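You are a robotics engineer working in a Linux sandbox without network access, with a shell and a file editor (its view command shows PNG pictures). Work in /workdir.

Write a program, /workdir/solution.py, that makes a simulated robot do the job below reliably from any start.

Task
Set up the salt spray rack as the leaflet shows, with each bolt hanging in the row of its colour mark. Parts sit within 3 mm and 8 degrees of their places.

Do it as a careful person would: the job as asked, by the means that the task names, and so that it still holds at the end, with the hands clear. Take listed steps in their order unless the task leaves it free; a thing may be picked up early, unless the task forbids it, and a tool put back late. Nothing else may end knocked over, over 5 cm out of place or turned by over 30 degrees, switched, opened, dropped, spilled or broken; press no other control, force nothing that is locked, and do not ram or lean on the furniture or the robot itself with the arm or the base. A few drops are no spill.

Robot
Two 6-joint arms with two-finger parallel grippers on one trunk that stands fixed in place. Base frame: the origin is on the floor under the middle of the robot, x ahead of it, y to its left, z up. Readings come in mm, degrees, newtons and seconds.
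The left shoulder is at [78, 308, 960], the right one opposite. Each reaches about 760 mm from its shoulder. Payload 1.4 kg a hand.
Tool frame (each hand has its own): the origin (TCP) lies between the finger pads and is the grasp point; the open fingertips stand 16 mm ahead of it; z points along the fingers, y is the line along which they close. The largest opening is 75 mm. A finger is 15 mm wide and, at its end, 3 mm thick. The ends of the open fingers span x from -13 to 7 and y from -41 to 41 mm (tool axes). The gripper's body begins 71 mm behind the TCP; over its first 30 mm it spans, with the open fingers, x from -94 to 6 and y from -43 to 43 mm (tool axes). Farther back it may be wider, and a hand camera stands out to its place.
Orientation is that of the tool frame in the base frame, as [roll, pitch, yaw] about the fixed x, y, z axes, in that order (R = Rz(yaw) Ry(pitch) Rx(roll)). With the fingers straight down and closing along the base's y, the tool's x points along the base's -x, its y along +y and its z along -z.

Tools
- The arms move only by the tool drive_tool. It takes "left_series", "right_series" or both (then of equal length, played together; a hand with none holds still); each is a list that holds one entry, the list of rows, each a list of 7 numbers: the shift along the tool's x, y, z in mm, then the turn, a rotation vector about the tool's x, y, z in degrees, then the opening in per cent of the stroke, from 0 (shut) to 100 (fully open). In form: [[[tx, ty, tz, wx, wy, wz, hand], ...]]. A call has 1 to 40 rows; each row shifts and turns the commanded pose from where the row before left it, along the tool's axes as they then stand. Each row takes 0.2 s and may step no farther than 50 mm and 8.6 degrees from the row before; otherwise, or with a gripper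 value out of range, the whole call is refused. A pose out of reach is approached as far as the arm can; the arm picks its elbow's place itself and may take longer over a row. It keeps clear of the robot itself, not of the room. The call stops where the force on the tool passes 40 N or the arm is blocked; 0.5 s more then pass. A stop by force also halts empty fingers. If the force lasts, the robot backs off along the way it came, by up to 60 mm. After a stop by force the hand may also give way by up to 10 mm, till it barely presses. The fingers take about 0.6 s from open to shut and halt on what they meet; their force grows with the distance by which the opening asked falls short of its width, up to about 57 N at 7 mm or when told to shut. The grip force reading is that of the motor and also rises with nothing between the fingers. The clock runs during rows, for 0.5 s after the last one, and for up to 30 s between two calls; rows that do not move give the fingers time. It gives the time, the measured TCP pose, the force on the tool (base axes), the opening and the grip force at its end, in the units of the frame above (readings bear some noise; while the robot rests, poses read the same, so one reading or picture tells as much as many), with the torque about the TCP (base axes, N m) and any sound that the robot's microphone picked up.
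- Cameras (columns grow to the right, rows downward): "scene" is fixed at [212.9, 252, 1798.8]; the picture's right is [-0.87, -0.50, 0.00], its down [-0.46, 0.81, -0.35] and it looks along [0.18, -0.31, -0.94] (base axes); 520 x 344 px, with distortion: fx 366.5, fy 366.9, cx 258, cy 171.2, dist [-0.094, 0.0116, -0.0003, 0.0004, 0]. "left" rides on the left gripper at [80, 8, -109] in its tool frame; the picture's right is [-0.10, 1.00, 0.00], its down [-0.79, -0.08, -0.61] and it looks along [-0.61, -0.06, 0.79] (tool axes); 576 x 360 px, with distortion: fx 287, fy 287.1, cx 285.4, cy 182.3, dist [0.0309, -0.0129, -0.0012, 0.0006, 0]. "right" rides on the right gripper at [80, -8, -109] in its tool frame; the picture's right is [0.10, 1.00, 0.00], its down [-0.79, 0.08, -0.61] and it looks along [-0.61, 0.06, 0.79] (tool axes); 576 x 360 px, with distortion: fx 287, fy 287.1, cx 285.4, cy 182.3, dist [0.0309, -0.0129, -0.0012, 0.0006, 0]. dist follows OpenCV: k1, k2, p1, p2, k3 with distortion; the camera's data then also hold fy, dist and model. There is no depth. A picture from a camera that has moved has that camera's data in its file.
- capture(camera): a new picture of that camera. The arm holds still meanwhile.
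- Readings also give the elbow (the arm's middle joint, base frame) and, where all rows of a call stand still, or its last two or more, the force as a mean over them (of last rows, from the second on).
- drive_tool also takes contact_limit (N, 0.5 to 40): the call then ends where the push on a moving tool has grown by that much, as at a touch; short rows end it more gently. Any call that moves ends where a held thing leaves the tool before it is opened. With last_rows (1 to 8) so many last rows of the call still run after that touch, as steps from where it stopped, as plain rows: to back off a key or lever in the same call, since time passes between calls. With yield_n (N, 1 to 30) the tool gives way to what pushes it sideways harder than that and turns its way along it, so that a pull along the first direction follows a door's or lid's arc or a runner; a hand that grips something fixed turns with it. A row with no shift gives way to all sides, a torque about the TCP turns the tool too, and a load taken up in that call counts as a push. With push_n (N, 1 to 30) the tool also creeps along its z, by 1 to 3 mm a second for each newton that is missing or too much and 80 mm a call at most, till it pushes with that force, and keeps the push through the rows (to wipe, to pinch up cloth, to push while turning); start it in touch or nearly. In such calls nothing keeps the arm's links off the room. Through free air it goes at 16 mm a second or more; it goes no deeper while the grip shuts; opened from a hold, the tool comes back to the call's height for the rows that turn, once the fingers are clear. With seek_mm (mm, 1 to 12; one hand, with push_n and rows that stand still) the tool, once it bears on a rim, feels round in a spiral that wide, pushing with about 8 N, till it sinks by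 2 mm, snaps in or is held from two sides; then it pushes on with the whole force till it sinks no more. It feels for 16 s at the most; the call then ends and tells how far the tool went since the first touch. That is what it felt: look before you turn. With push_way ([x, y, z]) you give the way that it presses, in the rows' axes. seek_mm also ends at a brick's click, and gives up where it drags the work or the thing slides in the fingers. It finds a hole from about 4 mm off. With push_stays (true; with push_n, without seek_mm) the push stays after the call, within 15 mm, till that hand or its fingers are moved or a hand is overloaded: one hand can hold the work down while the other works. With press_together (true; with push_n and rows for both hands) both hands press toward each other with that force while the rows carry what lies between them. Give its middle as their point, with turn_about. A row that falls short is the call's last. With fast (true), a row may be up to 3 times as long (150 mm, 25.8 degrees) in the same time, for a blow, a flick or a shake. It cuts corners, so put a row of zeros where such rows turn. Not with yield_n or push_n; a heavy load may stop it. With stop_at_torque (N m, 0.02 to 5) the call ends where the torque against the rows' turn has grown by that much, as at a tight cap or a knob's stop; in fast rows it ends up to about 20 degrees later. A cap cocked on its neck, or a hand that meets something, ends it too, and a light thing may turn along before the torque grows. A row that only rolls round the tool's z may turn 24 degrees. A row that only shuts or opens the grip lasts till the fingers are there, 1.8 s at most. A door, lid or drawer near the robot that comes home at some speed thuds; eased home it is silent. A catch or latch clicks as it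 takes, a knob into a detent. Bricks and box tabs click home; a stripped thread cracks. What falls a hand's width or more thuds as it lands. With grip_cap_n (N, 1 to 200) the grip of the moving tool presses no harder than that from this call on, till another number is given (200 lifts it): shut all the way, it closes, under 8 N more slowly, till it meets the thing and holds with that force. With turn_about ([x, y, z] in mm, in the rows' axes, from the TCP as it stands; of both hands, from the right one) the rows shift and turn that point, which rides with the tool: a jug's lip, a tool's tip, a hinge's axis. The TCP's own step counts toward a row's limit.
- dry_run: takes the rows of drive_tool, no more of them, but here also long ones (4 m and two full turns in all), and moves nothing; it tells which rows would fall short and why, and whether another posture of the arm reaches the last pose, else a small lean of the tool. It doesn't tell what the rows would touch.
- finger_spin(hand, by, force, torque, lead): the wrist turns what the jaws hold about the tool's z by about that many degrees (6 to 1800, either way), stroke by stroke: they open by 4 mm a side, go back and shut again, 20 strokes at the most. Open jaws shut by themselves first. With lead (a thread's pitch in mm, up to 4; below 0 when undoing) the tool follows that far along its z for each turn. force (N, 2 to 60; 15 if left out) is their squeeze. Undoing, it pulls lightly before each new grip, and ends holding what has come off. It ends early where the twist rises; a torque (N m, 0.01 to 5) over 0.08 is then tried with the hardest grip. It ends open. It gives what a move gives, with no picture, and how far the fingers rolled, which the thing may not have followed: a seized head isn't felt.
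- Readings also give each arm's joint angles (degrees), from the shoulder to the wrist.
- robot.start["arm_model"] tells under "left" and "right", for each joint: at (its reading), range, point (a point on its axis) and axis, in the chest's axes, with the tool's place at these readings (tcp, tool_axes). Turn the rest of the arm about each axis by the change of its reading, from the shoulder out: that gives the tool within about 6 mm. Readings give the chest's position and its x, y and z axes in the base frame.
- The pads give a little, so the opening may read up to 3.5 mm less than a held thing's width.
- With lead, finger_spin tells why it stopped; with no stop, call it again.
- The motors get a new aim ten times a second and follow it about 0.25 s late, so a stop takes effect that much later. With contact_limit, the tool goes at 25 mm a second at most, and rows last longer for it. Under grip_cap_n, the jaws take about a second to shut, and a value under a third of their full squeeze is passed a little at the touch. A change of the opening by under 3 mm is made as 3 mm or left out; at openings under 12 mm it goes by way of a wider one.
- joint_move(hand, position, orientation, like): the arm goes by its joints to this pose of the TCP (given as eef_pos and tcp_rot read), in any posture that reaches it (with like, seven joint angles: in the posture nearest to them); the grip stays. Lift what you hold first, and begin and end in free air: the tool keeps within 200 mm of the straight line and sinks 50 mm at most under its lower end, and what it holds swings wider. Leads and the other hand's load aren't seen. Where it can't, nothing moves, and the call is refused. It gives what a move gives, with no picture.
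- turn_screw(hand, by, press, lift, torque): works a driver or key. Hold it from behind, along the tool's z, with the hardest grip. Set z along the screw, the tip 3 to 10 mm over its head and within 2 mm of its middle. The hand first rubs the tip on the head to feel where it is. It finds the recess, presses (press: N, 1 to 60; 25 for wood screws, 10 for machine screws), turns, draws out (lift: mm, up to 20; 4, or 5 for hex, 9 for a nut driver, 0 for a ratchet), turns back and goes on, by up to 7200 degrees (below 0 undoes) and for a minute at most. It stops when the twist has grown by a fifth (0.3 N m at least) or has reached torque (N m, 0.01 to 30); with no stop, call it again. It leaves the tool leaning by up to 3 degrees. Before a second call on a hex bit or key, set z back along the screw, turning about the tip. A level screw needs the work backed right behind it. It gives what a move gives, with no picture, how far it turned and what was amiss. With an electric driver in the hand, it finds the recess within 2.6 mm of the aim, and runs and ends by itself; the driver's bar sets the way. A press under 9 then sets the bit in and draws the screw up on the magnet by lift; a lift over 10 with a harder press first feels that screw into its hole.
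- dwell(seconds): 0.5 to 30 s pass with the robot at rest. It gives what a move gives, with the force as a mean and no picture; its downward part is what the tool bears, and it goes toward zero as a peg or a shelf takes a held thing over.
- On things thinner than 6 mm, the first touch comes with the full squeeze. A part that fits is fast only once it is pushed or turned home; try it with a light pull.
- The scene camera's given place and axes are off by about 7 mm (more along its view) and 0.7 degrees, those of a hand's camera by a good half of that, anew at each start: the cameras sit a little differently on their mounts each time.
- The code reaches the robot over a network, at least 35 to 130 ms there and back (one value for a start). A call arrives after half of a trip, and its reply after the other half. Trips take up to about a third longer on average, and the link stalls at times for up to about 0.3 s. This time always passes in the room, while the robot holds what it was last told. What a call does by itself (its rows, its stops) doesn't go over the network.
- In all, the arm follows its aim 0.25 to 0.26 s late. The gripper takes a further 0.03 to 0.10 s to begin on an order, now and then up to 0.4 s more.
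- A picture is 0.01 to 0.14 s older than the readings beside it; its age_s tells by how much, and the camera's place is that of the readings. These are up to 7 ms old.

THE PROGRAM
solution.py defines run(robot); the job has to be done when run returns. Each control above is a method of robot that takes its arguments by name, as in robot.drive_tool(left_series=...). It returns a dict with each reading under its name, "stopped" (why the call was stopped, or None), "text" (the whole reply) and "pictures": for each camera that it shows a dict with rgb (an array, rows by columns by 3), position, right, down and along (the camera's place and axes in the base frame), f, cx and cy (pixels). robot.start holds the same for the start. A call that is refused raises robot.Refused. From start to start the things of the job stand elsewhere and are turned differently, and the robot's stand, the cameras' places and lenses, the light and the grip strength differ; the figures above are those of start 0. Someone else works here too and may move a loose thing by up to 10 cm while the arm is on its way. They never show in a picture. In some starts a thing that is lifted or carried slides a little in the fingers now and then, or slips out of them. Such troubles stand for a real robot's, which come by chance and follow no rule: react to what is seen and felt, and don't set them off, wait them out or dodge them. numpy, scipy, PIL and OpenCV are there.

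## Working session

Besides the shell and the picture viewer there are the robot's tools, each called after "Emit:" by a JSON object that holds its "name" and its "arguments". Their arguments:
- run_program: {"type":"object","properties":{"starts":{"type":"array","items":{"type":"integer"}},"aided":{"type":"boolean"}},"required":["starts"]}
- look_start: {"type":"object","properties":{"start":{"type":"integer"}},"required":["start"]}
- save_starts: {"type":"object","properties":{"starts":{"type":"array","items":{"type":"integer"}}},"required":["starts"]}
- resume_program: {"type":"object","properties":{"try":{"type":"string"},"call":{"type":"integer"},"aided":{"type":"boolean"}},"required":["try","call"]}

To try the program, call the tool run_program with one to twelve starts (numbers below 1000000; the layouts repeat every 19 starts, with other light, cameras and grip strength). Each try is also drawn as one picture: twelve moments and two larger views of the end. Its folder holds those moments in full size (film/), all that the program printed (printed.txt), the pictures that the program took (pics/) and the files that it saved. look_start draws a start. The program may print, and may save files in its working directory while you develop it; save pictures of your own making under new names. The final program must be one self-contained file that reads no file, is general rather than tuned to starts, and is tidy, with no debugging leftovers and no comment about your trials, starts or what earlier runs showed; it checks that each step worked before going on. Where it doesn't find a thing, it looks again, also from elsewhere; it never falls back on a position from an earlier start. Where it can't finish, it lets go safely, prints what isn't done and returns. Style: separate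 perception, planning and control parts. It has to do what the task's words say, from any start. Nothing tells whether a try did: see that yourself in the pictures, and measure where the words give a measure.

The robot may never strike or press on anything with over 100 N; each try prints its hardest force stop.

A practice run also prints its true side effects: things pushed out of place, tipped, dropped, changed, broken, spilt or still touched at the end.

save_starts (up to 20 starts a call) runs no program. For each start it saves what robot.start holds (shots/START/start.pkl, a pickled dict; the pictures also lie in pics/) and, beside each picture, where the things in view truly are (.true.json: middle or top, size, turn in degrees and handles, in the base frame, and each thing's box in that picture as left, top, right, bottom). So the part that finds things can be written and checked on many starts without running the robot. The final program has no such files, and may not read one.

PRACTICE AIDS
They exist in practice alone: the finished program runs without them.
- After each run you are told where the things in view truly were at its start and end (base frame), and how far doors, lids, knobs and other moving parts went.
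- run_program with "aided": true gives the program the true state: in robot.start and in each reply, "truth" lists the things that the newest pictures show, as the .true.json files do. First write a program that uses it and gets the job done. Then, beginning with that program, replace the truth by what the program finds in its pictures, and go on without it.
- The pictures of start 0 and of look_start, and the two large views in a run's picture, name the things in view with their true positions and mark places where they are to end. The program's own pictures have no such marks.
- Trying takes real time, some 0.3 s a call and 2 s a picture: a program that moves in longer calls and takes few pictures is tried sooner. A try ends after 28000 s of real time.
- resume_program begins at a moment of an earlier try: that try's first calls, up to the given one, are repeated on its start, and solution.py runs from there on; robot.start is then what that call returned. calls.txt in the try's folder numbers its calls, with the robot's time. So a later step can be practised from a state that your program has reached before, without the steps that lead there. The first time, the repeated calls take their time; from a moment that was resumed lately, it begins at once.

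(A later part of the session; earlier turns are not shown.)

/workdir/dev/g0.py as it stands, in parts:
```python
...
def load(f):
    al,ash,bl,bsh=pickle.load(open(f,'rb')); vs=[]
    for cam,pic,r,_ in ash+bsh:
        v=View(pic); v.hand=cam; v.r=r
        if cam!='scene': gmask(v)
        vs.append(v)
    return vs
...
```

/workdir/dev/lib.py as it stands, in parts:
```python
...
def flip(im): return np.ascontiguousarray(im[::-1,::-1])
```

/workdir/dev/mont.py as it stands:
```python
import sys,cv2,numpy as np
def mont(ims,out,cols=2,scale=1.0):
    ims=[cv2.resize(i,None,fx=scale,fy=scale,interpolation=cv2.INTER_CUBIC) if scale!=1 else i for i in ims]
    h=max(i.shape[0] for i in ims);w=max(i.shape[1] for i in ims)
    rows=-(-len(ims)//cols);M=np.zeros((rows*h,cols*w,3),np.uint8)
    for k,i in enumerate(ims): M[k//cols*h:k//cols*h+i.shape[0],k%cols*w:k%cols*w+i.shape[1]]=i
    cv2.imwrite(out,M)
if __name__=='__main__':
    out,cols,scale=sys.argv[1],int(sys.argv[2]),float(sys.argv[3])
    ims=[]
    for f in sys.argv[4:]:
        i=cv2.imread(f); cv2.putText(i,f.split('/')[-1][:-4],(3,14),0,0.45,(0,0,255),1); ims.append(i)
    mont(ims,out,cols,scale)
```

```bash
cd /workdir && cat src/b_models.py src/c_vision.py
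```

```text
# ======================================================================================
# What the things of the job look like (board frame: origin under the board's middle)
# ======================================================================================

TABLE_Z, BOARD_Z, BASE_Z, BLOCK_Z, DECK_Z = 740., 752., 768., 782., 824.
TABLE = (-234., 466., -600., 600.)
BLOCK = (4.5, 100.5, -341., -189.)
BLOCK_HOLES = [(x, y) for x in (20., 85.) for y in (-205., -265., -325.)]
TUBE_SEAT, FUNNEL_SEAT = (-75., -295.), (-75., -360.)
POST_SEATS = [(-80., 194. + 52 * i) for i in range(4)]
DECK_SEAT = (50., 275., 760.)
LEAFLET_X = 198.
PINS = [(-35., -74.), (-35., -119.)]
POST_HOLES = [(44., -28.), (44., 122.), (-44., -28.), (-44., 122.)]
SOCKET = (28., -98.)
DECK_Y = 47.
ROWS = (45., 0., -45.)
MARK_X = -50.
HEX_RADIUS = 13.86


def board_shape():
    shape = Shape(10).box(-130, 130, -400, 400, TABLE_Z, BOARD_Z)
    shape.step = 5
    shape.box(*BLOCK, BOARD_Z, BLOCK_Z).box(-92, -68, 181, 363, BOARD_Z, 764)
    for x, y in BLOCK_HOLES:
        shape.ring(8.7, BLOCK_Z, x, y)
    for (x, y), half, radius, top in ((TUBE_SEAT, 22, 17.1, 760), (FUNNEL_SEAT, 18.5, 12.7, 766)):
        shape.box(x - half, x + half, y - half, y + half, BOARD_Z, top).ring(radius, top, x, y)
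    return shape.patch(-127, -105, -85, 85, BOARD_Z)


def table_shape():
    shape = Shape(16).box(*TABLE, TABLE_Z - 30, TABLE_Z)
    return shape.solid([(x, y, z) for y in (-211, 205) for x, z in (
        (LEAFLET_X - 3, TABLE_Z), (LEAFLET_X - 3, 747), (327, 1016), (332, 1016), (380, TABLE_Z))])


def base_shape():
    shape = Shape(4).box(-60, 60, -140, 140, BOARD_Z, BASE_Z).ring(16.7, BASE_Z, *SOCKET)
    for x, y in POST_HOLES:
        shape.ring(5.1, BASE_Z, x, y)
    for x, y in PINS:
        shape.cone(6.1, BASE_Z, 6.1, 788, x, y).ring(6.1, 788, x, y)
    for row in ROWS:
        shape.patch(MARK_X - 7, MARK_X + 7, DECK_Y + row - 15, DECK_Y + row + 15, BASE_Z)
    return shape


def deck_shape():
    shape = Shape(4).box(-56, 56, -87, 87, 0, 8).box(-4.8, 4.8, -24.7, 24.7, 8, 30)
    for side in (-1, 1):
        for y in (-75, 75):
            shape.ring(5.4, 8, 44 * side, y)
        for y in ROWS:
            shape.ring(8.4, 8, 34 * side, y)
    return shape


def nut_shape():
    return Shape(3).prism(circle(HEX_RADIUS, 14, 6), 0, foot=True).ring(7.2, 14).ring(7.2, 0)


def bolt_shape():
    return Shape(3).prism(circle(HEX_RADIUS, 60, 6), 50, foot=True).cone(8, 0, 8, 50).ring(7.8, .5)


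def post_shape():
    shape = Shape(3).cone(5, 0, 5, 10).cone(8, 10, 8, 66).cone(5, 66, 5, 76)
    return shape.ring(4.9, 0).ring(8, 10).ring(8, 66).ring(4.9, 76)


def tube_shape():
    return Shape(4).cone(15.5, 0, 15.5, 85).ring(15.5, 0).ring(15.5, 85).ring(13, 85)


def funnel_shape():
    shape = Shape(4).cone(11, 0, 12, 14).cone(12, 14, 28, 38).cone(28, 38, 28, 48)
    return shape.ring(11, 0).ring(28, 48).ring(26, 48)


# ======================================================================================
# The robot's build
# ======================================================================================

FINGER_TIP = 15.5
FULL_OPENING = 75.


def finger_section(z, opening):
    """Corners of a finger's cross section at z (tool frame): front outer, front inner, back inner, back outer."""
    outer = opening / 2 + np.interp(-z, [-FINGER_TIP, 11.1, 52.8], [2.6, 7.3, 24.5])
    inner = opening / 2 + .037 * (FINGER_TIP - z)
    back = -7.5 - .84 * (FINGER_TIP - z)
    return np.array([(5.8, outer, z), (5.8, inner, z), (back, inner, z), (back, outer, z)])


def hand_shape(opening):
    """The fingers and the body of a gripper, in its tool frame."""
    shape = Shape(2.5)
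    for side in (-1, 1):
        tip, neck, heel, root = (finger_section(z, opening) * [1, side, 1] for z in (FINGER_TIP, -11.1, -52.8, -66))
        for lower, upper in ((tip, neck), (neck, heel), (heel, root)):
            shape.solid(np.vstack([lower, upper]))
        shape.line(tip[0], neck[0]).line(neck[0], heel[0]).line(tip[2], heel[2]).line(tip[0], tip[1])
    half = max(opening / 2 + 25, 43)
    return shape.solid([(x, y, z) for x in (-94, 6) for y in (-half, half) for z in (-62, -100)])


def hand_probes(opening, side):
    """Points on a hand for clearance checks (tool frame), in groups by the gap that they should keep."""
    def fingers(levels):
        rows = [np.linspace(section[a], section[b], 2 + int(norm(section[a] - section[b]) / 12))
                for section in (finger_section(z, opening) for z in levels) for a, b in ((0, 3), (1, 2))]
        return np.vstack(rows + [row * [1, -1, 1] for row in rows])

    half = max(opening / 2 + 25, 43)
    body = [(x, y, -62) for x in np.linspace(-94, 6, 7) for y in np.linspace(-half, half, 7)]
    body += [(x, y, z) for x in (-94, 6) for y in np.linspace(-43, 43, 5) for z in (-80, -100)]
    motor = np.vstack([circle(32, z, 8, -HAND_ASIDE) for z in (-120, -150, -180)])
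    cube = np.array([(x, y, z) for x in (-14, 0, 14) for y in (-14, 0, 14) for z in (-26, 1)])
    camera = cube @ rot([0, -37.6, 0]).T + (80, 8 * side, -109)
    stick = np.linspace((0, 4 * side, -114), (70, 8 * side, -114), 5)
    return [fingers((FINGER_TIP, 10, 4)), fingers((-3, -11, -20, -30, -41, -53)), np.vstack([body, motor, camera, stick])]


PLATFORM = Shape().box(-70, 155, -441, 441, 815, 860)
JOINT_LOW = vec(-148, -88, 2, -88, 2, -118)
JOINT_HIGH = vec(173, 118, 175, 88, 178, 118)
UPPER_ARM, FOREARM, FOREARM_DROP, WRIST, HAND, HAND_ASIDE = 264., 245., 60., 74., 166.3, 44.
FINGERS_DOWN = np.diag([-1., 1., -1.])


def tool_turn(heading, tilt=0., bank=0.):
    """Tool orientation: fingers down, banked sideways, tilted ahead, turned to a heading."""
    angles = np.stack(np.broadcast_arrays(bank, -np.asarray(tilt), heading), -1)
    turns = Rotation.from_euler('xyz', angles.reshape(-1, 3), degrees=True).as_matrix()
    return turns.reshape(angles.shape + (3,)) @ FINGERS_DOWN


class Kinematics:
    """Closed-form kinematics of one arm; side is 1 for the left and -1 for the right."""

    def __init__(self, side):
        self.side = side
        self.foot = vec(60, 300 * side, 960)

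    def links(self, joints):
        """The tool's pose, and the places of the elbow and the wrist."""
        q = np.radians(np.moveaxis(np.asarray(joints, float), -1, 0))[..., None]
        out = np.cos(q[0]) * vec(1, 0, 0) - self.side * np.sin(q[0]) * vec(0, 1, 0)
        rise = np.pi / 2 - q[1] - q[2]
        elbow = self.foot + out * (20 + UPPER_ARM * np.sin(q[1])) + UP * UPPER_ARM * np.cos(q[1])
        wrist = (elbow + out * (FOREARM * np.cos(rise) - FOREARM_DROP * np.sin(rise))
                 + UP * (FOREARM * np.sin(rise) + FOREARM_DROP * np.cos(rise)))
        pitch, swing = np.pi / 2 - q[3] + rise, self.side * (q[4] - np.pi / 2)
        down = np.sin(pitch) * out - np.cos(pitch) * UP
        z = np.cos(swing) * down + np.sin(swing) * np.cross(UP, out)
        back = -np.cos(pitch) * out - np.sin(pitch) * UP
        x = np.cos(q[5]) * back - self.side * np.sin(q[5]) * np.cross(z, back)
        tool = Pose(np.stack([x, np.cross(z, x), z], -1), wrist + WRIST * down + HAND * z + HAND_ASIDE * x)
        return tool, elbow, wrist

    def forward(self, joints):
        return self.links(joints)[0]

    def inverse(self, tool):
        """Joint angles for a pose (or a batch); NaN where it is out of reach."""
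        x, z = tool.R[..., 0], tool.R[..., 2]
        centre = tool.p - HAND_ASIDE * x - HAND * z - self.foot
        out = unit(centre * [1, 1, 0])
        swing = np.arcsin(np.clip((z * np.cross(UP, out)).sum(-1), -1, 1))
        pitch = np.arctan2((z * out).sum(-1), -z[..., 2])
        u = norm(centre[..., :2]) - WRIST * np.sin(pitch) - 20
        v = centre[..., 2] + WRIST * np.cos(pitch)
        span = np.hypot(u, v)
        with np.errstate(invalid='ignore'):
            lift = np.arctan2(v, u) + np.arccos(
                (span ** 2 + UPPER_ARM ** 2 - FOREARM ** 2 - FOREARM_DROP ** 2) / (2 * span * UPPER_ARM))
        rise = (np.arctan2(v - UPPER_ARM * np.sin(lift), u - UPPER_ARM * np.cos(lift))
                - np.arctan2(FOREARM_DROP, FOREARM))
        back = -np.cos(pitch)[..., None] * out - np.sin(pitch)[..., None] * UP
        roll = np.arctan2((x * np.cross(z, back)).sum(-1), (x * back).sum(-1))
        return np.degrees(np.stack([
            -self.side * np.arctan2(out[..., 1], out[..., 0]), np.pi / 2 - lift, lift - rise,
            np.pi / 2 - pitch + rise, np.pi / 2 + self.side * swing, -self.side * roll], -1))

    def jacobian(self, joints):
        """Twist of the tool for a degree of each joint."""
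        here, there = self.forward(joints), self.forward(joints + .01 * np.eye(6))
        return np.hstack([there.p - here.p, turn_of(there.R @ here.R.T)]).T / .01

    @staticmethod
    def slack(joints):
        """Degrees to the nearest joint limit or to a stretched elbow; negative beyond."""
        low = np.maximum(JOINT_LOW, [-100, -40, 22, -88, 25, -118])
        high = np.minimum(JOINT_HIGH, [100, 118, 160, 88, 155, 118])
        return np.nan_to_num(np.minimum(joints - low, high - joints).min(-1), nan=-99)


# ======================================================================================
# Perception: fitting known shapes to the edges in pictures
# ======================================================================================

class View:
    """A picture without distortion, its edge field and the pose of its camera."""

    def __init__(self, picture):
        height, width = picture['rgb'].shape[:2]
        self.focal = vec(picture['f'], picture.get('fy', picture['f']))
        self.centre = vec(picture['cx'], picture['cy'])
        lens = np.array([[self.focal[0], 0, self.centre[0]], [0, self.focal[1], self.centre[1]], [0, 0, 1]])
        us, vs = cv2.initUndistortRectifyMap(lens, np.array(picture.get('dist', np.zeros(5)), float),
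                                             None, lens, (width, height), cv2.CV_32FC1)
        self.rgb = cv2.remap(np.ascontiguousarray(picture['rgb']), us, vs, cv2.INTER_CUBIC,
                             borderMode=cv2.BORDER_REPLICATE)
        self.free = (us > 1) & (vs > 1) & (us < width - 2) & (vs < height - 2)
        self.free[[0, -1]] = self.free[:, [0, -1]] = False
        left, _, right = np.linalg.svd(np.column_stack([picture[k] for k in ('right', 'down', 'along')]))
        self.pose = Pose(left @ right, picture['position'])
        smooth = cv2.GaussianBlur(self.rgb.astype(np.float32), (0, 0), .7)
        smooth *= 170 / max(np.percentile(smooth.mean(2), 80), 60)
        du, dv = cv2.Scharr(smooth, -1, 1, 0) / 32, cv2.Scharr(smooth, -1, 0, 1) / 32
        self.tensor = np.dstack([(du * du).mean(2), (du * dv).mean(2), (dv * dv).mean(2)])
        self.grain = max(1., float(np.sqrt(np.percentile(self.tensor[..., 0] + self.tensor[..., 2], 40))))

    def project(self, points):
        local = (points - self.pose.p) @ self.pose.R
        pixels = local[..., :2] / np.maximum(local[..., 2:], 1) * self.focal + self.centre
        return np.where(local[..., 2:] > 15, pixels, -1e4)

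    def lookup(self, image, pixels):
        index = (pixels + .5).astype(np.int32)
        return image[np.clip(index[..., 1], 0, image.shape[0] - 1), np.clip(index[..., 0], 0, image.shape[1] - 1)]

    def sees(self, points):
        return self.lookup(self.free, self.project(points))

    def cover(self, bodies, grow=0):
        """The pixels that the bodies cover."""
        mask = np.zeros(self.free.shape, np.uint8)
        for body in bodies:
            for hull in body.hulls():
                local = (hull - self.pose.p) @ self.pose.R
                ahead, behind = local[local[:, 2] > 20], local[local[:, 2] <= 20]
                if len(ahead):
                    share = (ahead[:, None, 2:] - 20) / (ahead[:, None, 2:] - behind[None, :, 2:])
                    local = np.vstack([ahead, (ahead[:, None] + share * (behind - ahead[:, None])).reshape(-1, 3)])
                    pixels = (local[:, :2] / local[:, 2:] * self.focal + self.centre).round().astype(np.int32)
                    cv2.fillConvexPoly(mask, cv2.convexHull(pixels), 1)
        kernel = cv2.getStructuringElement(cv2.MORPH_ELLIPSE, (2 * abs(grow) + 1,) * 2)
        return (cv2.dilate if grow >= 0 else cv2.erode)(mask, kernel) > 0

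    def contrast(self, tensor, normals):
        """How clearly (0 to 1) the edge field shows an edge across the normals, and its strength."""
        a, b = normals[..., 0], normals[..., 1]
        across = tensor[..., 0] * a * a + 2 * tensor[..., 1] * a * b + tensor[..., 2] * b * b
        strength = np.sqrt(np.maximum(4 * across - 3 * (tensor[..., 0] + tensor[..., 2]), 0))
        above = np.maximum(strength - 1.2 * self.grain, 0)
        return above / (above + 4), strength

    def normals(self, points, steps):
        """Pixels of edge samples, the edge's normals there, and how much each sample counts."""
        pixels = self.project(points)
        along = (self.project(points + .1 * steps) - pixels) * 10
        return pixels, unit(along)[..., ::-1] * [-1, 1], np.minimum(norm(along) / 3, 1)

    def match(self, points, steps, reach):
        """For each edge sample: the offset to the nearest clear edge (px), its gradient by the
        sample's place (px/mm), its weight, and the weight that a perfect match would have."""
        pixels, normals, full = self.normals(points, steps)
        full = full * self.lookup(self.free, pixels)
        offsets = np.arange(-reach - .5, reach + .6, .5)
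        probes = (pixels[:, None] + offsets[:, None] * normals[:, None]).astype(np.float32)
        clear, strength = self.contrast(cv2.remap(self.tensor, probes, None, cv2.INTER_LINEAR), normals[:, None])
        peak = (strength[:, 1:-1] > strength[:, :-2]) & (strength[:, 1:-1] >= strength[:, 2:])
        clear = peak * (clear * self.lookup(self.free, probes))[:, 1:-1]
        best, row = (clear * np.exp(-(offsets[1:-1] / reach) ** 2)).argmax(1), np.arange(len(points))
        before, at, after = (strength[row, best + k] for k in range(3))
        offset = offsets[best + 1] + np.clip(.25 * (before - after) / np.minimum(before - 2 * at + after, -1e-6), -.5, .5)
        local = (points - self.pose.p) @ self.pose.R
        depth, scaled = np.maximum(local[:, 2:], 15), normals * self.focal
        gradient = np.hstack([scaled, -(scaled * local[:, :2]).sum(1, keepdims=True) / depth]) / depth
        return offset, gradient @ self.pose.R.T, clear[row, best] * full, full


class Fit:
    """Outcome of an edge fit: pose, information matrix, matched and visible amount of edge."""

    def __init__(self, pose, information, matched, visible):
        self.pose, self.information, self.matched, self.visible = pose, information, matched, visible

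    @property
    def share(self):
        return self.matched / (self.visible + 3)


def information(shift, turn, frame=np.eye(3)):
    """Information matrix of a twist with these standard deviations along a frame's axes."""
    matrix = np.zeros((6, 6))
    matrix[:3, :3] = frame @ np.diag(np.ones(3) / np.square(shift)) @ frame.T
    matrix[3:, 3:] = frame @ np.diag(np.ones(3) / np.square(turn)) @ frame.T
    return matrix


def fit_edges(observe, pose, prior, belief, reaches):
    """Moves a pose till its edges lie on those in the pictures, held by a belief about a prior pose.

    observe(pose, reach) gives the matches: offsets, their Jacobian by a twist, weights, full weights."""
    gained, matched, visible = np.zeros((6, 6)), 0., 0.
    for reach in reaches:
        offset, jacobian, weight, full = observe(pose, reach)
        twist, scale = np.zeros(6), max(reach / 3, .6)
        for _ in range(3):
            robust = weight / (1 + ((offset - jacobian @ twist) / scale) ** 2) / (1.5 * scale) ** 2
            gained = jacobian.T @ (jacobian * robust[:, None])
            twist = np.linalg.solve(gained + belief, jacobian.T @ (robust * offset) + belief @ pose.twist_to(prior))
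        pose = pose.moved(twist)
        matched, visible = (weight * np.exp(-(offset - jacobian @ twist) ** 2 / 1.5)).sum(), full.sum()
    return Fit(pose, gained, matched, visible)


def matches(view, points, steps, reach, centre):
    """Edge matches with their Jacobian by a twist of the samples about a centre."""
    if not len(points):
        return np.zeros(0), np.zeros((0, 6)), np.zeros(0), np.zeros(0)
    offset, gradient, weight, full = view.match(points, steps, reach)
    return offset, np.hstack([gradient, np.radians(np.cross(points - centre, gradient))]), weight, full


def joined(parts):
    return [np.concatenate(column) for column in zip(*parts)]


def fit_body(shape, pose, views, belief, others=(), reaches=(5, 4, 3, 2, 2), prior=None):
    """The pose of a shape that fits the views best."""
    sights = {}

    def observe(at, reach):
        if reach not in sights:
            back = at.inv()
            sights[reach] = [(back(points), steps @ at.R) for points, steps in (
                Body(shape, at).edges(view.pose.p, others) for view in views)]
        return joined([matches(view, at(points), steps @ at.R.T, reach, at.p)
                       for view, (points, steps) in zip(views, sights[reach])])

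    return fit_edges(observe, pose, prior or pose, belief, reaches)


def visible_edges(view, bodies, screens=()):
    """Edge samples of all bodies that lie in front of the camera and are not hidden."""
    points, steps = joined([body.edges(view.pose.p) for body in bodies])
    pixels = view.project(points)
    keep = (np.abs(pixels - view.centre) < view.centre + 60).all(1)
    for body in (*bodies, *screens):
        keep[keep] = ~body.hides(points[keep], view.pose.p)
    return points[keep], steps[keep]


def fit_carrier(sights, mount, prior, belief, starts, reaches):
    """The pose of a frame that carries a camera, from (view, points, steps) seen by that camera."""
    def observe(at, reach, thin=1):
        found = []
        for view, points, steps in sights:
            view.pose = at @ mount
            offset, jacobian, weight, full = matches(view, points[::thin], steps[::thin], reach, at.p)
            found.append((offset, -jacobian, weight, full))
        return joined(found)

    if len(starts) > 1:
        thin = 1 + sum(len(sight[1]) for sight in sights) // 400
        rough = [fit_edges(lambda at, reach: observe(at, reach, thin), start, prior, belief, (10, 7, 4, 2))
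                 for start in starts]
        starts = [max(rough, key=lambda fit: fit.matched).pose]
    fit = fit_edges(observe, starts[0], prior, belief, reaches)
    for view, _, _ in sights:
        view.pose = fit.pose @ mount
    return fit


def scatter(pose, covariance, count):
    """The pose and others drawn about it."""
    twists = np.random.default_rng(0).multivariate_normal(np.zeros(6), covariance, count - 1)
    return [pose] + [pose.moved(twist) for twist in twists]
```

```bash
cd /workdir && cat src/d_world.py src/f_plan.py src/g_arm.py dev/ex4.py dev/lib.py
```

```text
# ======================================================================================
# Perception: where the fixtures and the hands are
# ======================================================================================

class Trouble(Exception):
    """Something that keeps a step from being done as planned."""


def find_board(view):
    """The board's pose from the scene picture: bare wood with grey plates, on the blue table."""
    cell = 6.
    xs, ys = np.meshgrid(np.arange(-100, 1100, cell), np.arange(-900, 900, cell), indexing='ij')
    pixels = view.project(np.dstack([xs, ys, np.full_like(xs, BOARD_Z)]))
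    colour = view.lookup(view.rgb, pixels).astype(np.float32)
    seen = view.lookup(view.free, pixels)
    warmth = (colour[..., 0] - colour[..., 2]) / (colour[..., 0] + colour[..., 2] + 60)
    warmth = (np.clip(warmth - np.median(warmth[seen]), -.15, .15) * seen).astype(np.float32)
    us, vs = np.meshgrid(np.arange(-45, 46) * cell, np.arange(-85, 86) * cell, indexing='ij')
    best = (-1, None)
    for yaw in np.arange(-30, 31, 2.):
        x, y, _ = np.moveaxis(np.dstack([us, vs, 0 * us]) @ rot([0, 0, yaw]), -1, 0)
        pattern = np.where((abs(x) < 130) & (abs(y) < 400), 1., -1. * ((abs(x) < 190) & (abs(y) < 450)))
        pattern[(abs(x) < 60) & (abs(y) < 140) | (abs(x - DECK_SEAT[0]) < 56) & (abs(y - DECK_SEAT[1]) < 87)] = -.5
        _, score, _, (j, i) = cv2.minMaxLoc(cv2.matchTemplate(warmth, pattern.astype(np.float32), cv2.TM_CCORR_NORMED))
        if score > best[0]:
            best = (score, Pose(rot([0, 0, yaw]), (xs[i + 45, 0], ys[0, j + 85], 0)))
    return best[1] if best[0] > .35 else None


class HandTracker:
    """Learns from pictures how a hand's true pose differs from what its motors read (a Kalman filter).

    State: joint offsets, joint play, a drifting rest, sag of three joints, tool offset, foot offset."""

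    DRIFT = vec(.07, .1, .1, .12, .1, .12)
    PLAY = .15
    SPREAD = np.concatenate([[.8, .8, 1.2, 2., 2.5, 2.5], [PLAY] * 6, DRIFT, [1., 1., 1.5],
                             [4, 4, 4, .8, .8, .8], [10, 10, 4, .3, .3, .8]])

    def __init__(self, kinematics):
        self.kinematics = kinematics
        self.state = np.zeros(len(self.SPREAD))
        self.covariance = np.diag(self.SPREAD ** 2)
        self.joints, self.lean = None, np.zeros(6)

    def follow(self, joints, lean):
        """Takes a new reading; lean tells to which side each joint was last driven."""
        if self.joints is not None:
            keep = np.ones(len(self.state))
            keep[12:18] = np.exp(-norm(joints - self.joints) / 25)
            self.state *= keep
            self.covariance = self.covariance * np.outer(keep, keep) + np.diag((1 - keep ** 2) * self.SPREAD ** 2)
        self.joints, self.lean = joints, lean

    def _levers(self, joints):
        tool, elbow, wrist = self.kinematics.links(joints)
        hand, foot = tool(vec(-HAND_ASIDE, 0, -100)), self.kinematics.foot
        reach = [norm((point - foot)[..., :2]) for point in (hand, elbow, wrist)]
        levers = np.zeros(np.shape(joints))
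        levers[..., 1:4] = np.stack([reach[0] - 400, reach[0] - reach[1] - 250, reach[0] - reach[2]], -1) / 300
        return levers

    def _bend(self, joints):
        return (self.state[:6] + self.state[6:12] * self.lean + self.state[12:18]
                + np.pad(self.state[18:21], (1, 2)) * self._levers(joints))

    def _ends(self):
        return Pose().moved(self.state[27:], self.kinematics.foot), Pose().moved(self.state[21:27])

    def pose(self, joints=None):
        """The true pose of the tool at these readings (the present ones if left out)."""
        joints = self.joints if joints is None else joints
        foot, tool = self._ends()
        return foot @ self.kinematics.forward(joints + self._bend(joints)) @ tool

    def readings(self, pose):
        """The joint readings at which the tool truly has this pose (or these poses)."""
        foot, tool = self._ends()
        joints = self.kinematics.inverse(foot.inv() @ pose @ tool.inv())
        return joints - self._bend(joints - self._bend(joints))

    def _sensitivity(self):
        jacobian, pose = self.kinematics.jacobian(self.joints), self.pose()
        foot = np.eye(6)
        foot[:3, 3:] = -np.radians(skew(pose.p - self.kinematics.foot))
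        return np.hstack([jacobian, jacobian * self.lean, jacobian, (jacobian * self._levers(self.joints))[:, 1:4],
                          np.kron(np.eye(2), pose.R), foot])

    def spread(self):
        """Covariance of the present pose, as a twist."""
        sensitivity = self._sensitivity()
        return sensitivity @ self.covariance @ sensitivity.T + np.diag([.02] * 3 + [.001] * 3)

    def learn(self, fit):
        """Takes in a pose that was fitted to a picture with spread() as its prior."""
        spread = self.spread()
        gain = self.covariance @ self._sensitivity().T @ np.linalg.inv(spread)
        after = np.linalg.inv(np.linalg.inv(spread) + fit.information / 3)
        for _ in range(2):
            self.state = self.state + gain @ self.pose().twist_to(fit.pose)
        self.covariance = self.covariance - gain @ (spread - after) @ gain.T


# ======================================================================================
# Planning: clearance and routes
# ======================================================================================

class Relief:
    """A height map of everything that a hand has to keep clear of."""

    CELL = 2.
    CORNER = vec(-100, -900)
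    SIZE = (620, 900)

    def __init__(self, bodies, below=None):
        self.heights = np.zeros(self.SIZE, np.float32) if below is None else below.heights.copy()
        self.grown = {}
        for body in bodies:
            for hull, planes in zip(body.hulls(), body.shape.planes):
                normals = planes[:, :3] @ body.pose.R.T
                self._raise(hull, normals, planes[:, 3] - normals @ body.pose.p)

    def _raise(self, hull, normals, offsets):
        low = np.maximum((hull[:, :2].min(0) - self.CORNER) / self.CELL, 0).astype(int)
        high = np.minimum((hull[:, :2].max(0) - self.CORNER) / self.CELL + 2, self.SIZE).astype(int)
        if (high > low).all():
            x = (self.CORNER[0] + self.CELL * np.arange(low[0], high[0]))[:, None, None]
            y = (self.CORNER[1] + self.CELL * np.arange(low[1], high[1]))[None, :, None]
            slope = np.where(abs(normals[:, 2]) < 1e-4, 1e-4, normals[:, 2])
            levels = -(normals[:, 0] * x + normals[:, 1] * y + offsets) / slope
            top, bottom = levels[..., slope > 0].min(-1), levels[..., slope < 0].max(-1)
            patch = self.heights[low[0]:high[0], low[1]:high[1]]
            np.maximum(patch, np.where(top >= bottom, top, 0), out=patch)

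    def gap(self, points, margin=0):
        """Height of the points above all that lies within margin around them."""
        cells = int(round(margin / self.CELL))
        if cells not in self.grown:
            self.grown[cells] = cv2.dilate(self.heights, cv2.getStructuringElement(cv2.MORPH_ELLIPSE, (2 * cells + 1,) * 2))
        index = np.clip(((points[..., :2] - self.CORNER) / self.CELL + .5).astype(np.int32), 0, np.subtract(self.SIZE, 1))
        return points[..., 2] - self.grown[cells][index[..., 0], index[..., 1]]


CROWDED = 1000.
CEILING = 850.
GAPS = (((2, .5), (4, 1.5), (8, 2)), ((2, 2), (6, 5), (12, 8)), ((6, 5), (12, 11), (22, 20)))


def crowding(relief, tool, probes):
    """A cost for hand poses: nothing in free space, a little near things, CROWDED in collision."""
    cost = np.zeros(len(tool.p))
    for points, levels in zip(probes, GAPS):
        open_ = np.flatnonzero(cost < CROWDED)
        placed = tool[open_](points)
        for (aside, below), price in zip(levels[::-1], (1., 4., CROWDED)):
            near = (relief.gap(placed, aside) < below).any(1)
            open_, placed = open_[near], placed[near]
            cost[open_] += price
    return cost


def arm_is_clear(relief, kinematics, joints):
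    """Whether wrist and forearm keep well clear at these joint angles."""
    tool, elbow, wrist = kinematics.links(joints)
    housing = tool(vec(-HAND_ASIDE, 0, -HAND))
    out = unit((wrist - kinematics.foot) * [1, 1, 0])
    points = np.stack([housing, housing + 45 * out, wrist, (wrist + housing) / 2 + 45 * out, (wrist + elbow) / 2], -2)
    return (relief.gap(points, 44) > 45).all(-1)


def joint_line(a, b, step):
    return np.linspace(a, b, 2 + int(np.abs(b - a).max() / step))


def plan_route(relief, tracker, start, goal, probes, load=None):
    """Joint waypoints from start to goal that keep clear and travel above the loose things."""
    kinematics = tracker.kinematics
    outline = np.vstack([group[::3] for group in probes] + ([] if load is None else [load]))

    def price(a, b):
        joints = joint_line(a, b, 1.5)
        tool = tracker.pose(joints)
        points = tool(outline)
        cost = crowding(relief, tool, probes) + CROWDED * ~arm_is_clear(relief, kinematics, joints)
        if load is not None:
            held = tool(load)
            cost += CROWDED * (relief.gap(held, 2) < 1).any(1) + 4 * (relief.gap(held, 12) < 12).any(1)
        travel = np.diff(points, axis=0)
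        low = np.clip((CEILING - points[1:, :, 2]) / 20, 0, 2)
        return (norm(travel).max(1).sum() / 100 + (low * norm(travel[..., :2])).max(1).sum() / 15
                + cost[1:-1].sum() * (1 if cost[1:-1].max(initial=0) >= CROWDED else .3))

    def stops(joints):
        pose = tracker.pose(joints)
        inward = unit((kinematics.foot - pose.p) * [1, 1, 0])
        shifts = [rise * UP + back * inward for rise in (30, 65, 100, 140) for back in (0, .8 * rise)]
        found = tracker.readings(pose.shifted(np.array(shifts)))
        return [(joints, 0.)] + [(q, price(joints, q)) for q in found[kinematics.slack(found) > 1]]

    best = (price(start, goal), [start, goal])
    if best[0] > 1 + norm(tracker.pose(start).p - tracker.pose(goal).p) / 70:
        pairs = sorted(((ca + cb, a, b) for a, ca in stops(start) for b, cb in stops(goal)), key=lambda pair: pair[0])
        for ends, a, b in pairs:
            if ends + 1 < best[0]:
                middle = (a + b) / 2
                high = vec(middle[0], 10, 80, 65, 90, middle[5])
                best = min(best, (ends + price(a, b), [start, a, b, goal]), key=lambda option: option[0])
                if best[0] >= CROWDED / 20:
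                    best = min(best, (ends + price(a, high) + price(high, b), [start, a, high, b, goal]),
                               key=lambda option: option[0])
    return best[1] if best[0] < CROWDED else None


# ======================================================================================
# Control: one arm
# ======================================================================================

class Arm:
    """Drives one arm by joint readings, with its joints' friction allowed for."""

    FRICTION = vec(.27, .75, .45, .6, .42, .45)
    SHAKE = vec(.8, 1.8, 1.3, 1.6, 1.1, 1.1)

    def __init__(self, robot, name):
        self.robot, self.name = robot, name
        self.side = 1 if name == 'left' else -1
        self.kinematics = Kinematics(self.side)
        self.tracker = HandTracker(self.kinematics)
        self.friction, self.sag, self.lean = self.FRICTION.copy(), np.zeros(6), np.zeros(6)
        self.order = FULL_OPENING
        self.mount = None
        self._read(robot.start)
        self.command = self.joints

    def _read(self, reply):
        self.reply = reply
        turn = Rotation.from_euler('xyz', reply[self.name + '_tcp_rot'], degrees=True).as_matrix()
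        self.reading = Pose(turn, reply[self.name + '_eef_pos'])
        self.joints = self.kinematics.inverse(self.reading)
        if np.isnan(self.joints).any():
            self.joints = np.delete(reply[self.name + '_joint angles'], 2)
        self.opening = reply[self.name + '_opening']
        self.tracker.follow(self.joints, self.lean)

    @property
    def pose(self):
        """The true pose of the tool."""
        return self.tracker.pose()

    def play(self, commands, opening=None, **options):
        """Sends joint commands as rows, one after the other."""
        if opening is not None:
            self.order = float(np.clip(opening, 0, FULL_OPENING))
        rows, last = [], self.kinematics.forward(self.command)
        for command in commands:
            goal = self.kinematics.forward(command)
            twist = last.twist_to(goal)
            count = 1 + int(max(norm(twist[:3]) / 48, norm(twist[3:]) / 8.3))
            for _ in range(count):
                rows.append([float(v) for v in (*(twist.reshape(2, 3) @ last.R / count).ravel(),
                                                self.order / FULL_OPENING * 100)])
                last = last.moved(twist / count)
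        self.command = commands[-1]
        for first in range(0, len(rows), 40):
            self._read(self.robot.drive_tool(**{self.name + '_series': [rows[first:first + 40]]}, **options))
            if self.reply['stopped']:
                self.command = self.joints
                return self.reply['stopped']
        return None

    def travel(self, waypoints, speed=36.):
        """Follows straight joint lines at an eased pace (speed in mm a row)."""
        dense = np.vstack([joint_line(a, b, .5) for a, b in zip(waypoints, waypoints[1:])])
        tool = self.kinematics.forward(dense)
        turning = np.maximum(angle(tool.axis[1:], tool.axis[:-1]), angle(tool.R[1:, :, 0], tool.R[:-1, :, 0]))
        length = np.append(0, np.cumsum(np.maximum(norm(np.diff(tool.p, axis=0)), 5 * turning) + 1e-6))
        count = 2 + int(length[-1] / speed)
        pace = np.minimum(1, np.minimum(np.arange(count) + 1, count - np.arange(count)) / 2.5)
        marks = np.cumsum(pace) / pace.sum() * length[-1]
        return self.trace(np.column_stack([np.interp(marks, length, column) for column in dense.T]))

    def trace(self, path, opening=None):
        """Follows joint readings row by row, leading each joint by its friction."""
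        commands, at = [], self.joints
        for goal in path:
            moving = abs(goal - at) > .08
            self.lean = np.where(moving, np.sign(goal - at), self.lean if commands else 0)
            at = np.where(moving, goal, at)
            commands.append(goal - self.sag + self.lean * self.friction)
        return self.play(commands, opening)

    def settle(self, goal):
        """Shakes the joints, ever less, into the middle of their friction bands about the goal."""
        swings = [goal - self.sag + self.SHAKE * size * (-1) ** i for i, size in enumerate(np.linspace(1, .3, 6))]
        self.lean = np.zeros(6)
        stopped = self.play(swings + [goal - self.sag])
        if not stopped:
            self.sag += .7 * (self.joints - goal)
        return stopped

import pickle
def run(robot):
    arms={n:Arm(robot,n) for n in ('left','right')}; shots=[]
    def snap(cam):
        c=robot.capture(camera=cam); a=arms.get(cam)
        shots.append(dict(cam=cam,pic=c['pictures'][cam],truth=c.get('truth'),reply=a and {k:v for k,v in a.reply.items() if k not in('truth','pictures','arm_model')},lean=a and a.lean.copy(),cmd=a and a.command))
    def go(a,p,h,t):
        q=a.kinematics.inverse(Pose(tool_turn(h,t),p))
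        if a.kinematics.slack(q)<1: print('no',p); return False
        s=a.travel([a.joints,q])
        if s or abs(a.joints-q).max()>1.5: print(p,s,a.joints-q)
        return True
    L,R=arms['left'],arms['right']
    go(L,(270,480,1000),0,0); go(R,(250,-500,1000),0,0); snap('scene')
    b=find_board(View(shots[0]['pic'])); print(b.p,turn_of(b.R))
    R.play([R.command]*3,0)
    for (x,y,z),h,t in [((-120,-330,980),0,0),((-170,-400,930),0,-8),((-140,-370,930),60,0),((-150,-170,930),-60,0),((-170,-170,930),0,-8),((-50,-150,920),10,0),((-50,-380,920),0,0),((50,-400,900),-10,10),((50,-270,900),0,10),((50,-130,900),15,15)]:
        p=b((x,y,z)); p[0]=max(p[0],230)
        for dt in (0,8,16,24):
            if go(R,p,h,t+dt): snap('right'); break
    pickle.dump((b.p,shots),open('ex.pkl','wb'))
import glob,pickle,sys,os
SRC=''.join(open(f).read() for f in sorted(glob.glob('/workdir/src/*.py')))
open('/tmp/solmod.py','w').write(SRC); sys.path.insert(0,'/tmp')
from solmod import *
from mont import mont
np.set_printoptions(precision=2,suppress=True,linewidth=170)
def rpy(a): return Rotation.from_euler('xyz',a,degrees=True).as_matrix()
def overlay(v,P,sc=1,col=(0,0,255),im=None):
    if im is None: im=cv2.resize(v.rgb[...,::-1],None,fx=sc,fy=sc,interpolation=cv2.INTER_CUBIC)
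    uv=v.project(P)
    for u in uv[v.lookup(v.free,uv)]: cv2.circle(im,tuple(np.round((u+.5)*sc-.5).astype(int)),0 if sc<2 else 1,col,-1)
    return im
def flip(im): return np.ascontiguousarray(im[::-1,::-1])
```

Emit:
{"name": "run_program", "arguments": {"starts": [19,22,25,33], "aided": true}}

```text
start 19: the program ran to its end; ended at 30 s after 24 calls; force stops 0; side effects: none; picture: runs/006_start19/film.png
truly, at the start (base frame, mm): plated sample nut middle [679.0, -213.0, 747.0], turned 103.0 degrees; plated sample nut middle [578.0, -465.0, 759.0], turned -10.0 degrees; rack post middle [430.0, 265.0, 792.0], turned -90.0 degrees; rack post middle [430.0, 213.0, 792.0], turned -90.0 degrees; rack post middle [430.0, 161.0, 792.0], turned -90.0 degrees; rack post middle [430.0, 109.0, 792.0], turned -90.0 degrees; rack deck middle [560.0, 190.0, 775.0], turned -90.0 degrees; zinc sample bolt middle [633.0, -351.0, 782.0], turned 69.0 degrees; zinc sample bolt middle [477.0, -347.0, 782.0], turned 123.0 degrees; yellow sample bolt middle [365.0, -192.0, 770.0], turned -142.0 degrees; yellow sample bolt middle [458.0, -270.0, 782.0], turned -101.0 degrees; black sample bolt middle [655.0, -453.0, 770.0], turned -39.0 degrees; black sample bolt middle [363.0, -467.0, 770.0], turned -67.0 degrees; fog collector tube middle [318.0, -358.0, 756.0], turned -94.0 degrees; fog collector funnel middle [471.0, -503.0, 764.0], turned 76.0 degrees; salt spray rack work board middle [510.0, -85.0, 761.0], turned -90.0 degrees
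truly, at the end (base frame, mm): plated sample nut middle [679.0, -213.0, 747.0], turned 103.0 degrees; plated sample nut middle [578.0, -465.0, 759.0], turned -10.0 degrees; rack post middle [430.0, 265.0, 792.0], turned -90.0 degrees; rack post middle [430.0, 213.0, 792.0], turned -90.0 degrees; rack post middle [430.0, 109.0, 792.0], turned -90.0 degrees; rack deck middle [560.0, 190.0, 775.0], turned -90.0 degrees; zinc sample bolt middle [633.0, -351.0, 782.0], turned 69.0 degrees; zinc sample bolt middle [477.0, -347.0, 782.0], turned 123.0 degrees; yellow sample bolt middle [365.0, -192.0, 770.0], turned -142.0 degrees; yellow sample bolt middle [458.0, -270.0, 782.0], turned -101.0 degrees; black sample bolt middle [655.0, -453.0, 770.0], turned -39.0 degrees; black sample bolt middle [363.0, -467.0, 770.0], turned -67.0 degrees; fog collector tube middle [318.0, -358.0, 756.0], turned -94.0 degrees; fog collector funnel middle [471.0, -503.0, 764.0], turned 76.0 degrees; salt spray rack work board middle [510.0, -85.0, 761.0], turned -90.0 degrees; salt spray rack base middle [510.0, -85.0, 770.0], turned -90.0 degrees
[506. -60.   0.] [0. 0. 2.]
no [ 569.92934003 -458.01135597  900.        ]
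no [ 569.92934003 -458.01135597  900.        ]
no [ 565.39240546 -328.09054846  900.        ]

start 22: the program ran to its end; ended at 27 s after 24 calls; force stops 0; side effects: none; picture: runs/006_start22/film.png
truly, at the start (base frame, mm): plated sample nut middle [310.0, -444.0, 752.0], turned -88.0 degrees; plated sample nut middle [608.0, -412.0, 752.0], turned -83.0 degrees; rack post middle [380.0, 265.0, 792.0], turned -90.0 degrees; rack post middle [380.0, 213.0, 792.0], turned -90.0 degrees; rack post middle [380.0, 161.0, 792.0], turned -90.0 degrees; rack post middle [380.0, 109.0, 792.0], turned -90.0 degrees; rack deck middle [510.0, 190.0, 775.0], turned -90.0 degrees; zinc sample bolt middle [495.0, -453.0, 782.0], turned 8.0 degrees; zinc sample bolt middle [371.0, -194.0, 782.0], turned 92.0 degrees; yellow sample bolt middle [445.0, -392.0, 782.0], turned -168.0 degrees; yellow sample bolt middle [277.0, -479.0, 750.0], turned 86.0 degrees; black sample bolt middle [314.0, -261.0, 750.0], turned 163.0 degrees; black sample bolt middle [625.0, -467.0, 770.0], turned -25.0 degrees; fog collector tube middle [431.0, -316.0, 794.0], turned 38.0 degrees; fog collector funnel middle [604.0, -273.0, 764.0], turned 133.0 degrees; salt spray rack base middle [460.0, -85.0, 770.0], turned -90.0 degrees
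truly, at the end (base frame, mm): plated sample nut middle [608.0, -412.0, 752.0], turned -83.0 degrees; rack post middle [380.0, 265.0, 792.0], turned -90.0 degrees; rack post middle [380.0, 213.0, 792.0], turned -90.0 degrees; rack post middle [380.0, 161.0, 792.0], turned -90.0 degrees; rack post middle [380.0, 109.0, 792.0], turned -90.0 degrees; rack deck middle [510.0, 190.0, 775.0], turned -90.0 degrees; zinc sample bolt middle [495.0, -453.0, 782.0], turned 8.0 degrees; zinc sample bolt middle [371.0, -194.0, 782.0], turned 92.0 degrees; yellow sample bolt middle [445.0, -392.0, 782.0], turned -168.0 degrees; yellow sample bolt middle [277.0, -479.0, 750.0], turned 86.0 degrees; black sample bolt middle [314.0, -261.0, 750.0], turned 163.0 degrees; black sample bolt middle [625.0, -467.0, 770.0], turned -25.0 degrees; fog collector tube middle [431.0, -316.0, 794.0], turned 38.0 degrees; fog collector funnel middle [604.0, -273.0, 764.0], turned 133.0 degrees; salt spray rack work board middle [460.0, -85.0, 761.0], turned -90.0 degrees; salt spray rack base middle [460.0, -85.0, 770.0], turned -90.0 degrees
[440. -96.   0.] [0. 0. 0.]

start 25: the program ran to its end; ended at 29 s after 24 calls; force stops 0; side effects: none; picture: runs/006_start25/film.png
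truly, at the start (base frame, mm): plated sample nut middle [507.0, -509.0, 759.0], turned 80.0 degrees; plated sample nut middle [321.0, -499.0, 754.0], turned -147.0 degrees; rack post middle [380.0, 215.0, 792.0], turned -90.0 degrees; rack post middle [380.0, 163.0, 792.0], turned -90.0 degrees; rack post middle [380.0, 111.0, 792.0], turned -90.0 degrees; rack post middle [380.0, 59.0, 792.0], turned -90.0 degrees; rack deck middle [510.0, 140.0, 775.0], turned -90.0 degrees; zinc sample bolt middle [449.0, -583.0, 770.0], turned -156.0 degrees; zinc sample bolt middle [607.0, -267.0, 770.0], turned 147.0 degrees; yellow sample bolt middle [438.0, -391.0, 782.0], turned 6.0 degrees; yellow sample bolt middle [456.0, -444.0, 782.0], turned 65.0 degrees; black sample bolt middle [443.0, -313.0, 782.0], turned 141.0 degrees; black sample bolt middle [601.0, -476.0, 770.0], turned -112.0 degrees; fog collector tube middle [268.0, -310.0, 756.0], turned -93.0 degrees; fog collector funnel middle [277.0, -424.0, 760.0], turned 76.0 degrees; salt spray rack base middle [460.0, -135.0, 770.0], turned -90.0 degrees
truly, at the end (base frame, mm): plated sample nut middle [507.0, -509.0, 759.0], turned 80.0 degrees; plated sample nut middle [321.0, -499.0, 754.0], turned -147.0 degrees; rack post middle [380.0, 215.0, 792.0], turned -90.0 degrees; rack post middle [380.0, 163.0, 792.0], turned -90.0 degrees; rack post middle [380.0, 111.0, 792.0], turned -90.0 degrees; rack post middle [380.0, 59.0, 792.0], turned -90.0 degrees; rack deck middle [510.0, 140.0, 775.0], turned -90.0 degrees; zinc sample bolt middle [449.0, -583.0, 770.0], turned -156.0 degrees; zinc sample bolt middle [607.0, -267.0, 770.0], turned 147.0 degrees; yellow sample bolt middle [438.0, -391.0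, 782.0], turned 6.0 degrees; yellow sample bolt middle [456.0, -444.0, 782.0], turned 65.0 degrees; black sample bolt middle [443.0, -313.0, 782.0], turned 141.0 degrees; black sample bolt middle [601.0, -476.0, 770.0], turned -112.0 degrees; fog collector tube middle [268.0, -310.0, 756.0], turned -93.0 degrees; fog collector funnel middle [277.0, -424.0, 760.0], turned 76.0 degrees; salt spray rack work board middle [460.0, -135.0, 761.0], turned -90.0 degrees
[ 452. -150.    0.] [0. 0. 0.]
no [ 502. -550.  900.]
[ 502. -550.  900.] None [-0.17455879 -1.00032415  1.56836827 -0.82603299  0.13178141  0.05131845]

start 33: the program ran to its end; ended at 28 s after 24 calls; force stops 0; side effects: none; picture: runs/006_start33/film.png
truly, at the start (base frame, mm): plated sample nut middle [466.0, -228.0, 759.0], turned -84.0 degrees; plated sample nut middle [366.0, -379.0, 747.0], turned -42.0 degrees; rack post middle [430.0, 315.0, 792.0], turned -90.0 degrees; rack post middle [430.0, 263.0, 792.0], turned -90.0 degrees; rack post middle [430.0, 211.0, 792.0], turned -90.0 degrees; rack post middle [430.0, 159.0, 792.0], turned -90.0 degrees; rack deck middle [560.0, 240.0, 775.0], turned -90.0 degrees; zinc sample bolt middle [362.0, -264.0, 751.0], turned -24.0 degrees; zinc sample bolt middle [489.0, -304.0, 782.0], turned 143.0 degrees; yellow sample bolt middle [662.0, -164.0, 770.0], turned -85.0 degrees; yellow sample bolt middle [568.0, -390.0, 782.0], turned -95.0 degrees; black sample bolt middle [478.0, -508.0, 750.0], turned 14.0 degrees; black sample bolt middle [356.0, -349.0, 751.0], turned -38.0 degrees; fog collector tube middle [683.0, -226.0, 779.0], turned 75.0 degrees; fog collector funnel middle [667.0, -381.0, 764.0], turned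 -91.0 degrees; salt spray rack base middle [510.0, -35.0, 770.0], turned -90.0 degrees
truly, at the end (base frame, mm): plated sample nut middle [466.0, -228.0, 759.0], turned -84.0 degrees; plated sample nut middle [366.0, -379.0, 747.0], turned -42.0 degrees; rack post middle [430.0, 315.0, 792.0], turned -90.0 degrees; rack post middle [430.0, 263.0, 792.0], turned -90.0 degrees; rack post middle [430.0, 211.0, 792.0], turned -90.0 degrees; rack post middle [430.0, 159.0, 792.0], turned -90.0 degrees; rack deck middle [560.0, 240.0, 775.0], turned -90.0 degrees; zinc sample bolt middle [362.0, -264.0, 751.0], turned -24.0 degrees; zinc sample bolt middle [489.0, -304.0, 782.0], turned 143.0 degrees; yellow sample bolt middle [662.0, -164.0, 770.0], turned -85.0 degrees; yellow sample bolt middle [568.0, -390.0, 782.0], turned -95.0 degrees; black sample bolt middle [478.0, -508.0, 750.0], turned 14.0 degrees; black sample bolt middle [356.0, -349.0, 751.0], turned -38.0 degrees; fog collector tube middle [683.0, -226.0, 779.0], turned 75.0 degrees; fog collector funnel middle [667.0, -381.0, 764.0], turned -91.0 degrees; salt spray rack work board middle [510.0, -35.0, 761.0], turned -90.0 degrees
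[512. -24.   0.] [0. 0. 0.]
no [ 562. -424.  900.]
no [ 562. -294.  900.]
no [ 562. -154.  900.]
```

```bash
cd /workdir && ls runs
```

```text
002_start14
003_start0
004_start0
005_start0
006_start19
006_start22
006_start25
006_start33
```

```bash
cd /workdir && ls runs/006_start33 && cat > dev/s0.py <<'E'
from lib import *
s=sys.argv[1]
bp,shots=pickle.load(open(s+'/ex.pkl','rb'))
ims=[flip(x['pic']['rgb'][...,::-1]) for x in shots[1:]]
mont(ims,'v/a.png',3,1)
print(shots[1]['truth'][0])
E
python dev/s0.py runs/006_start33
```

```text
calls.txt
ex.pkl
film
film.png
pics
printed.txt
solution.py
{'name': 'plated sample nut', 'centre': [466.0, -228.0, 759.0], 'size': [24.0, 28.0, 14.0], 'yaw': -84.0, 'tilt': 0, 'foot_top_z': [752.0, 766.0]}
```

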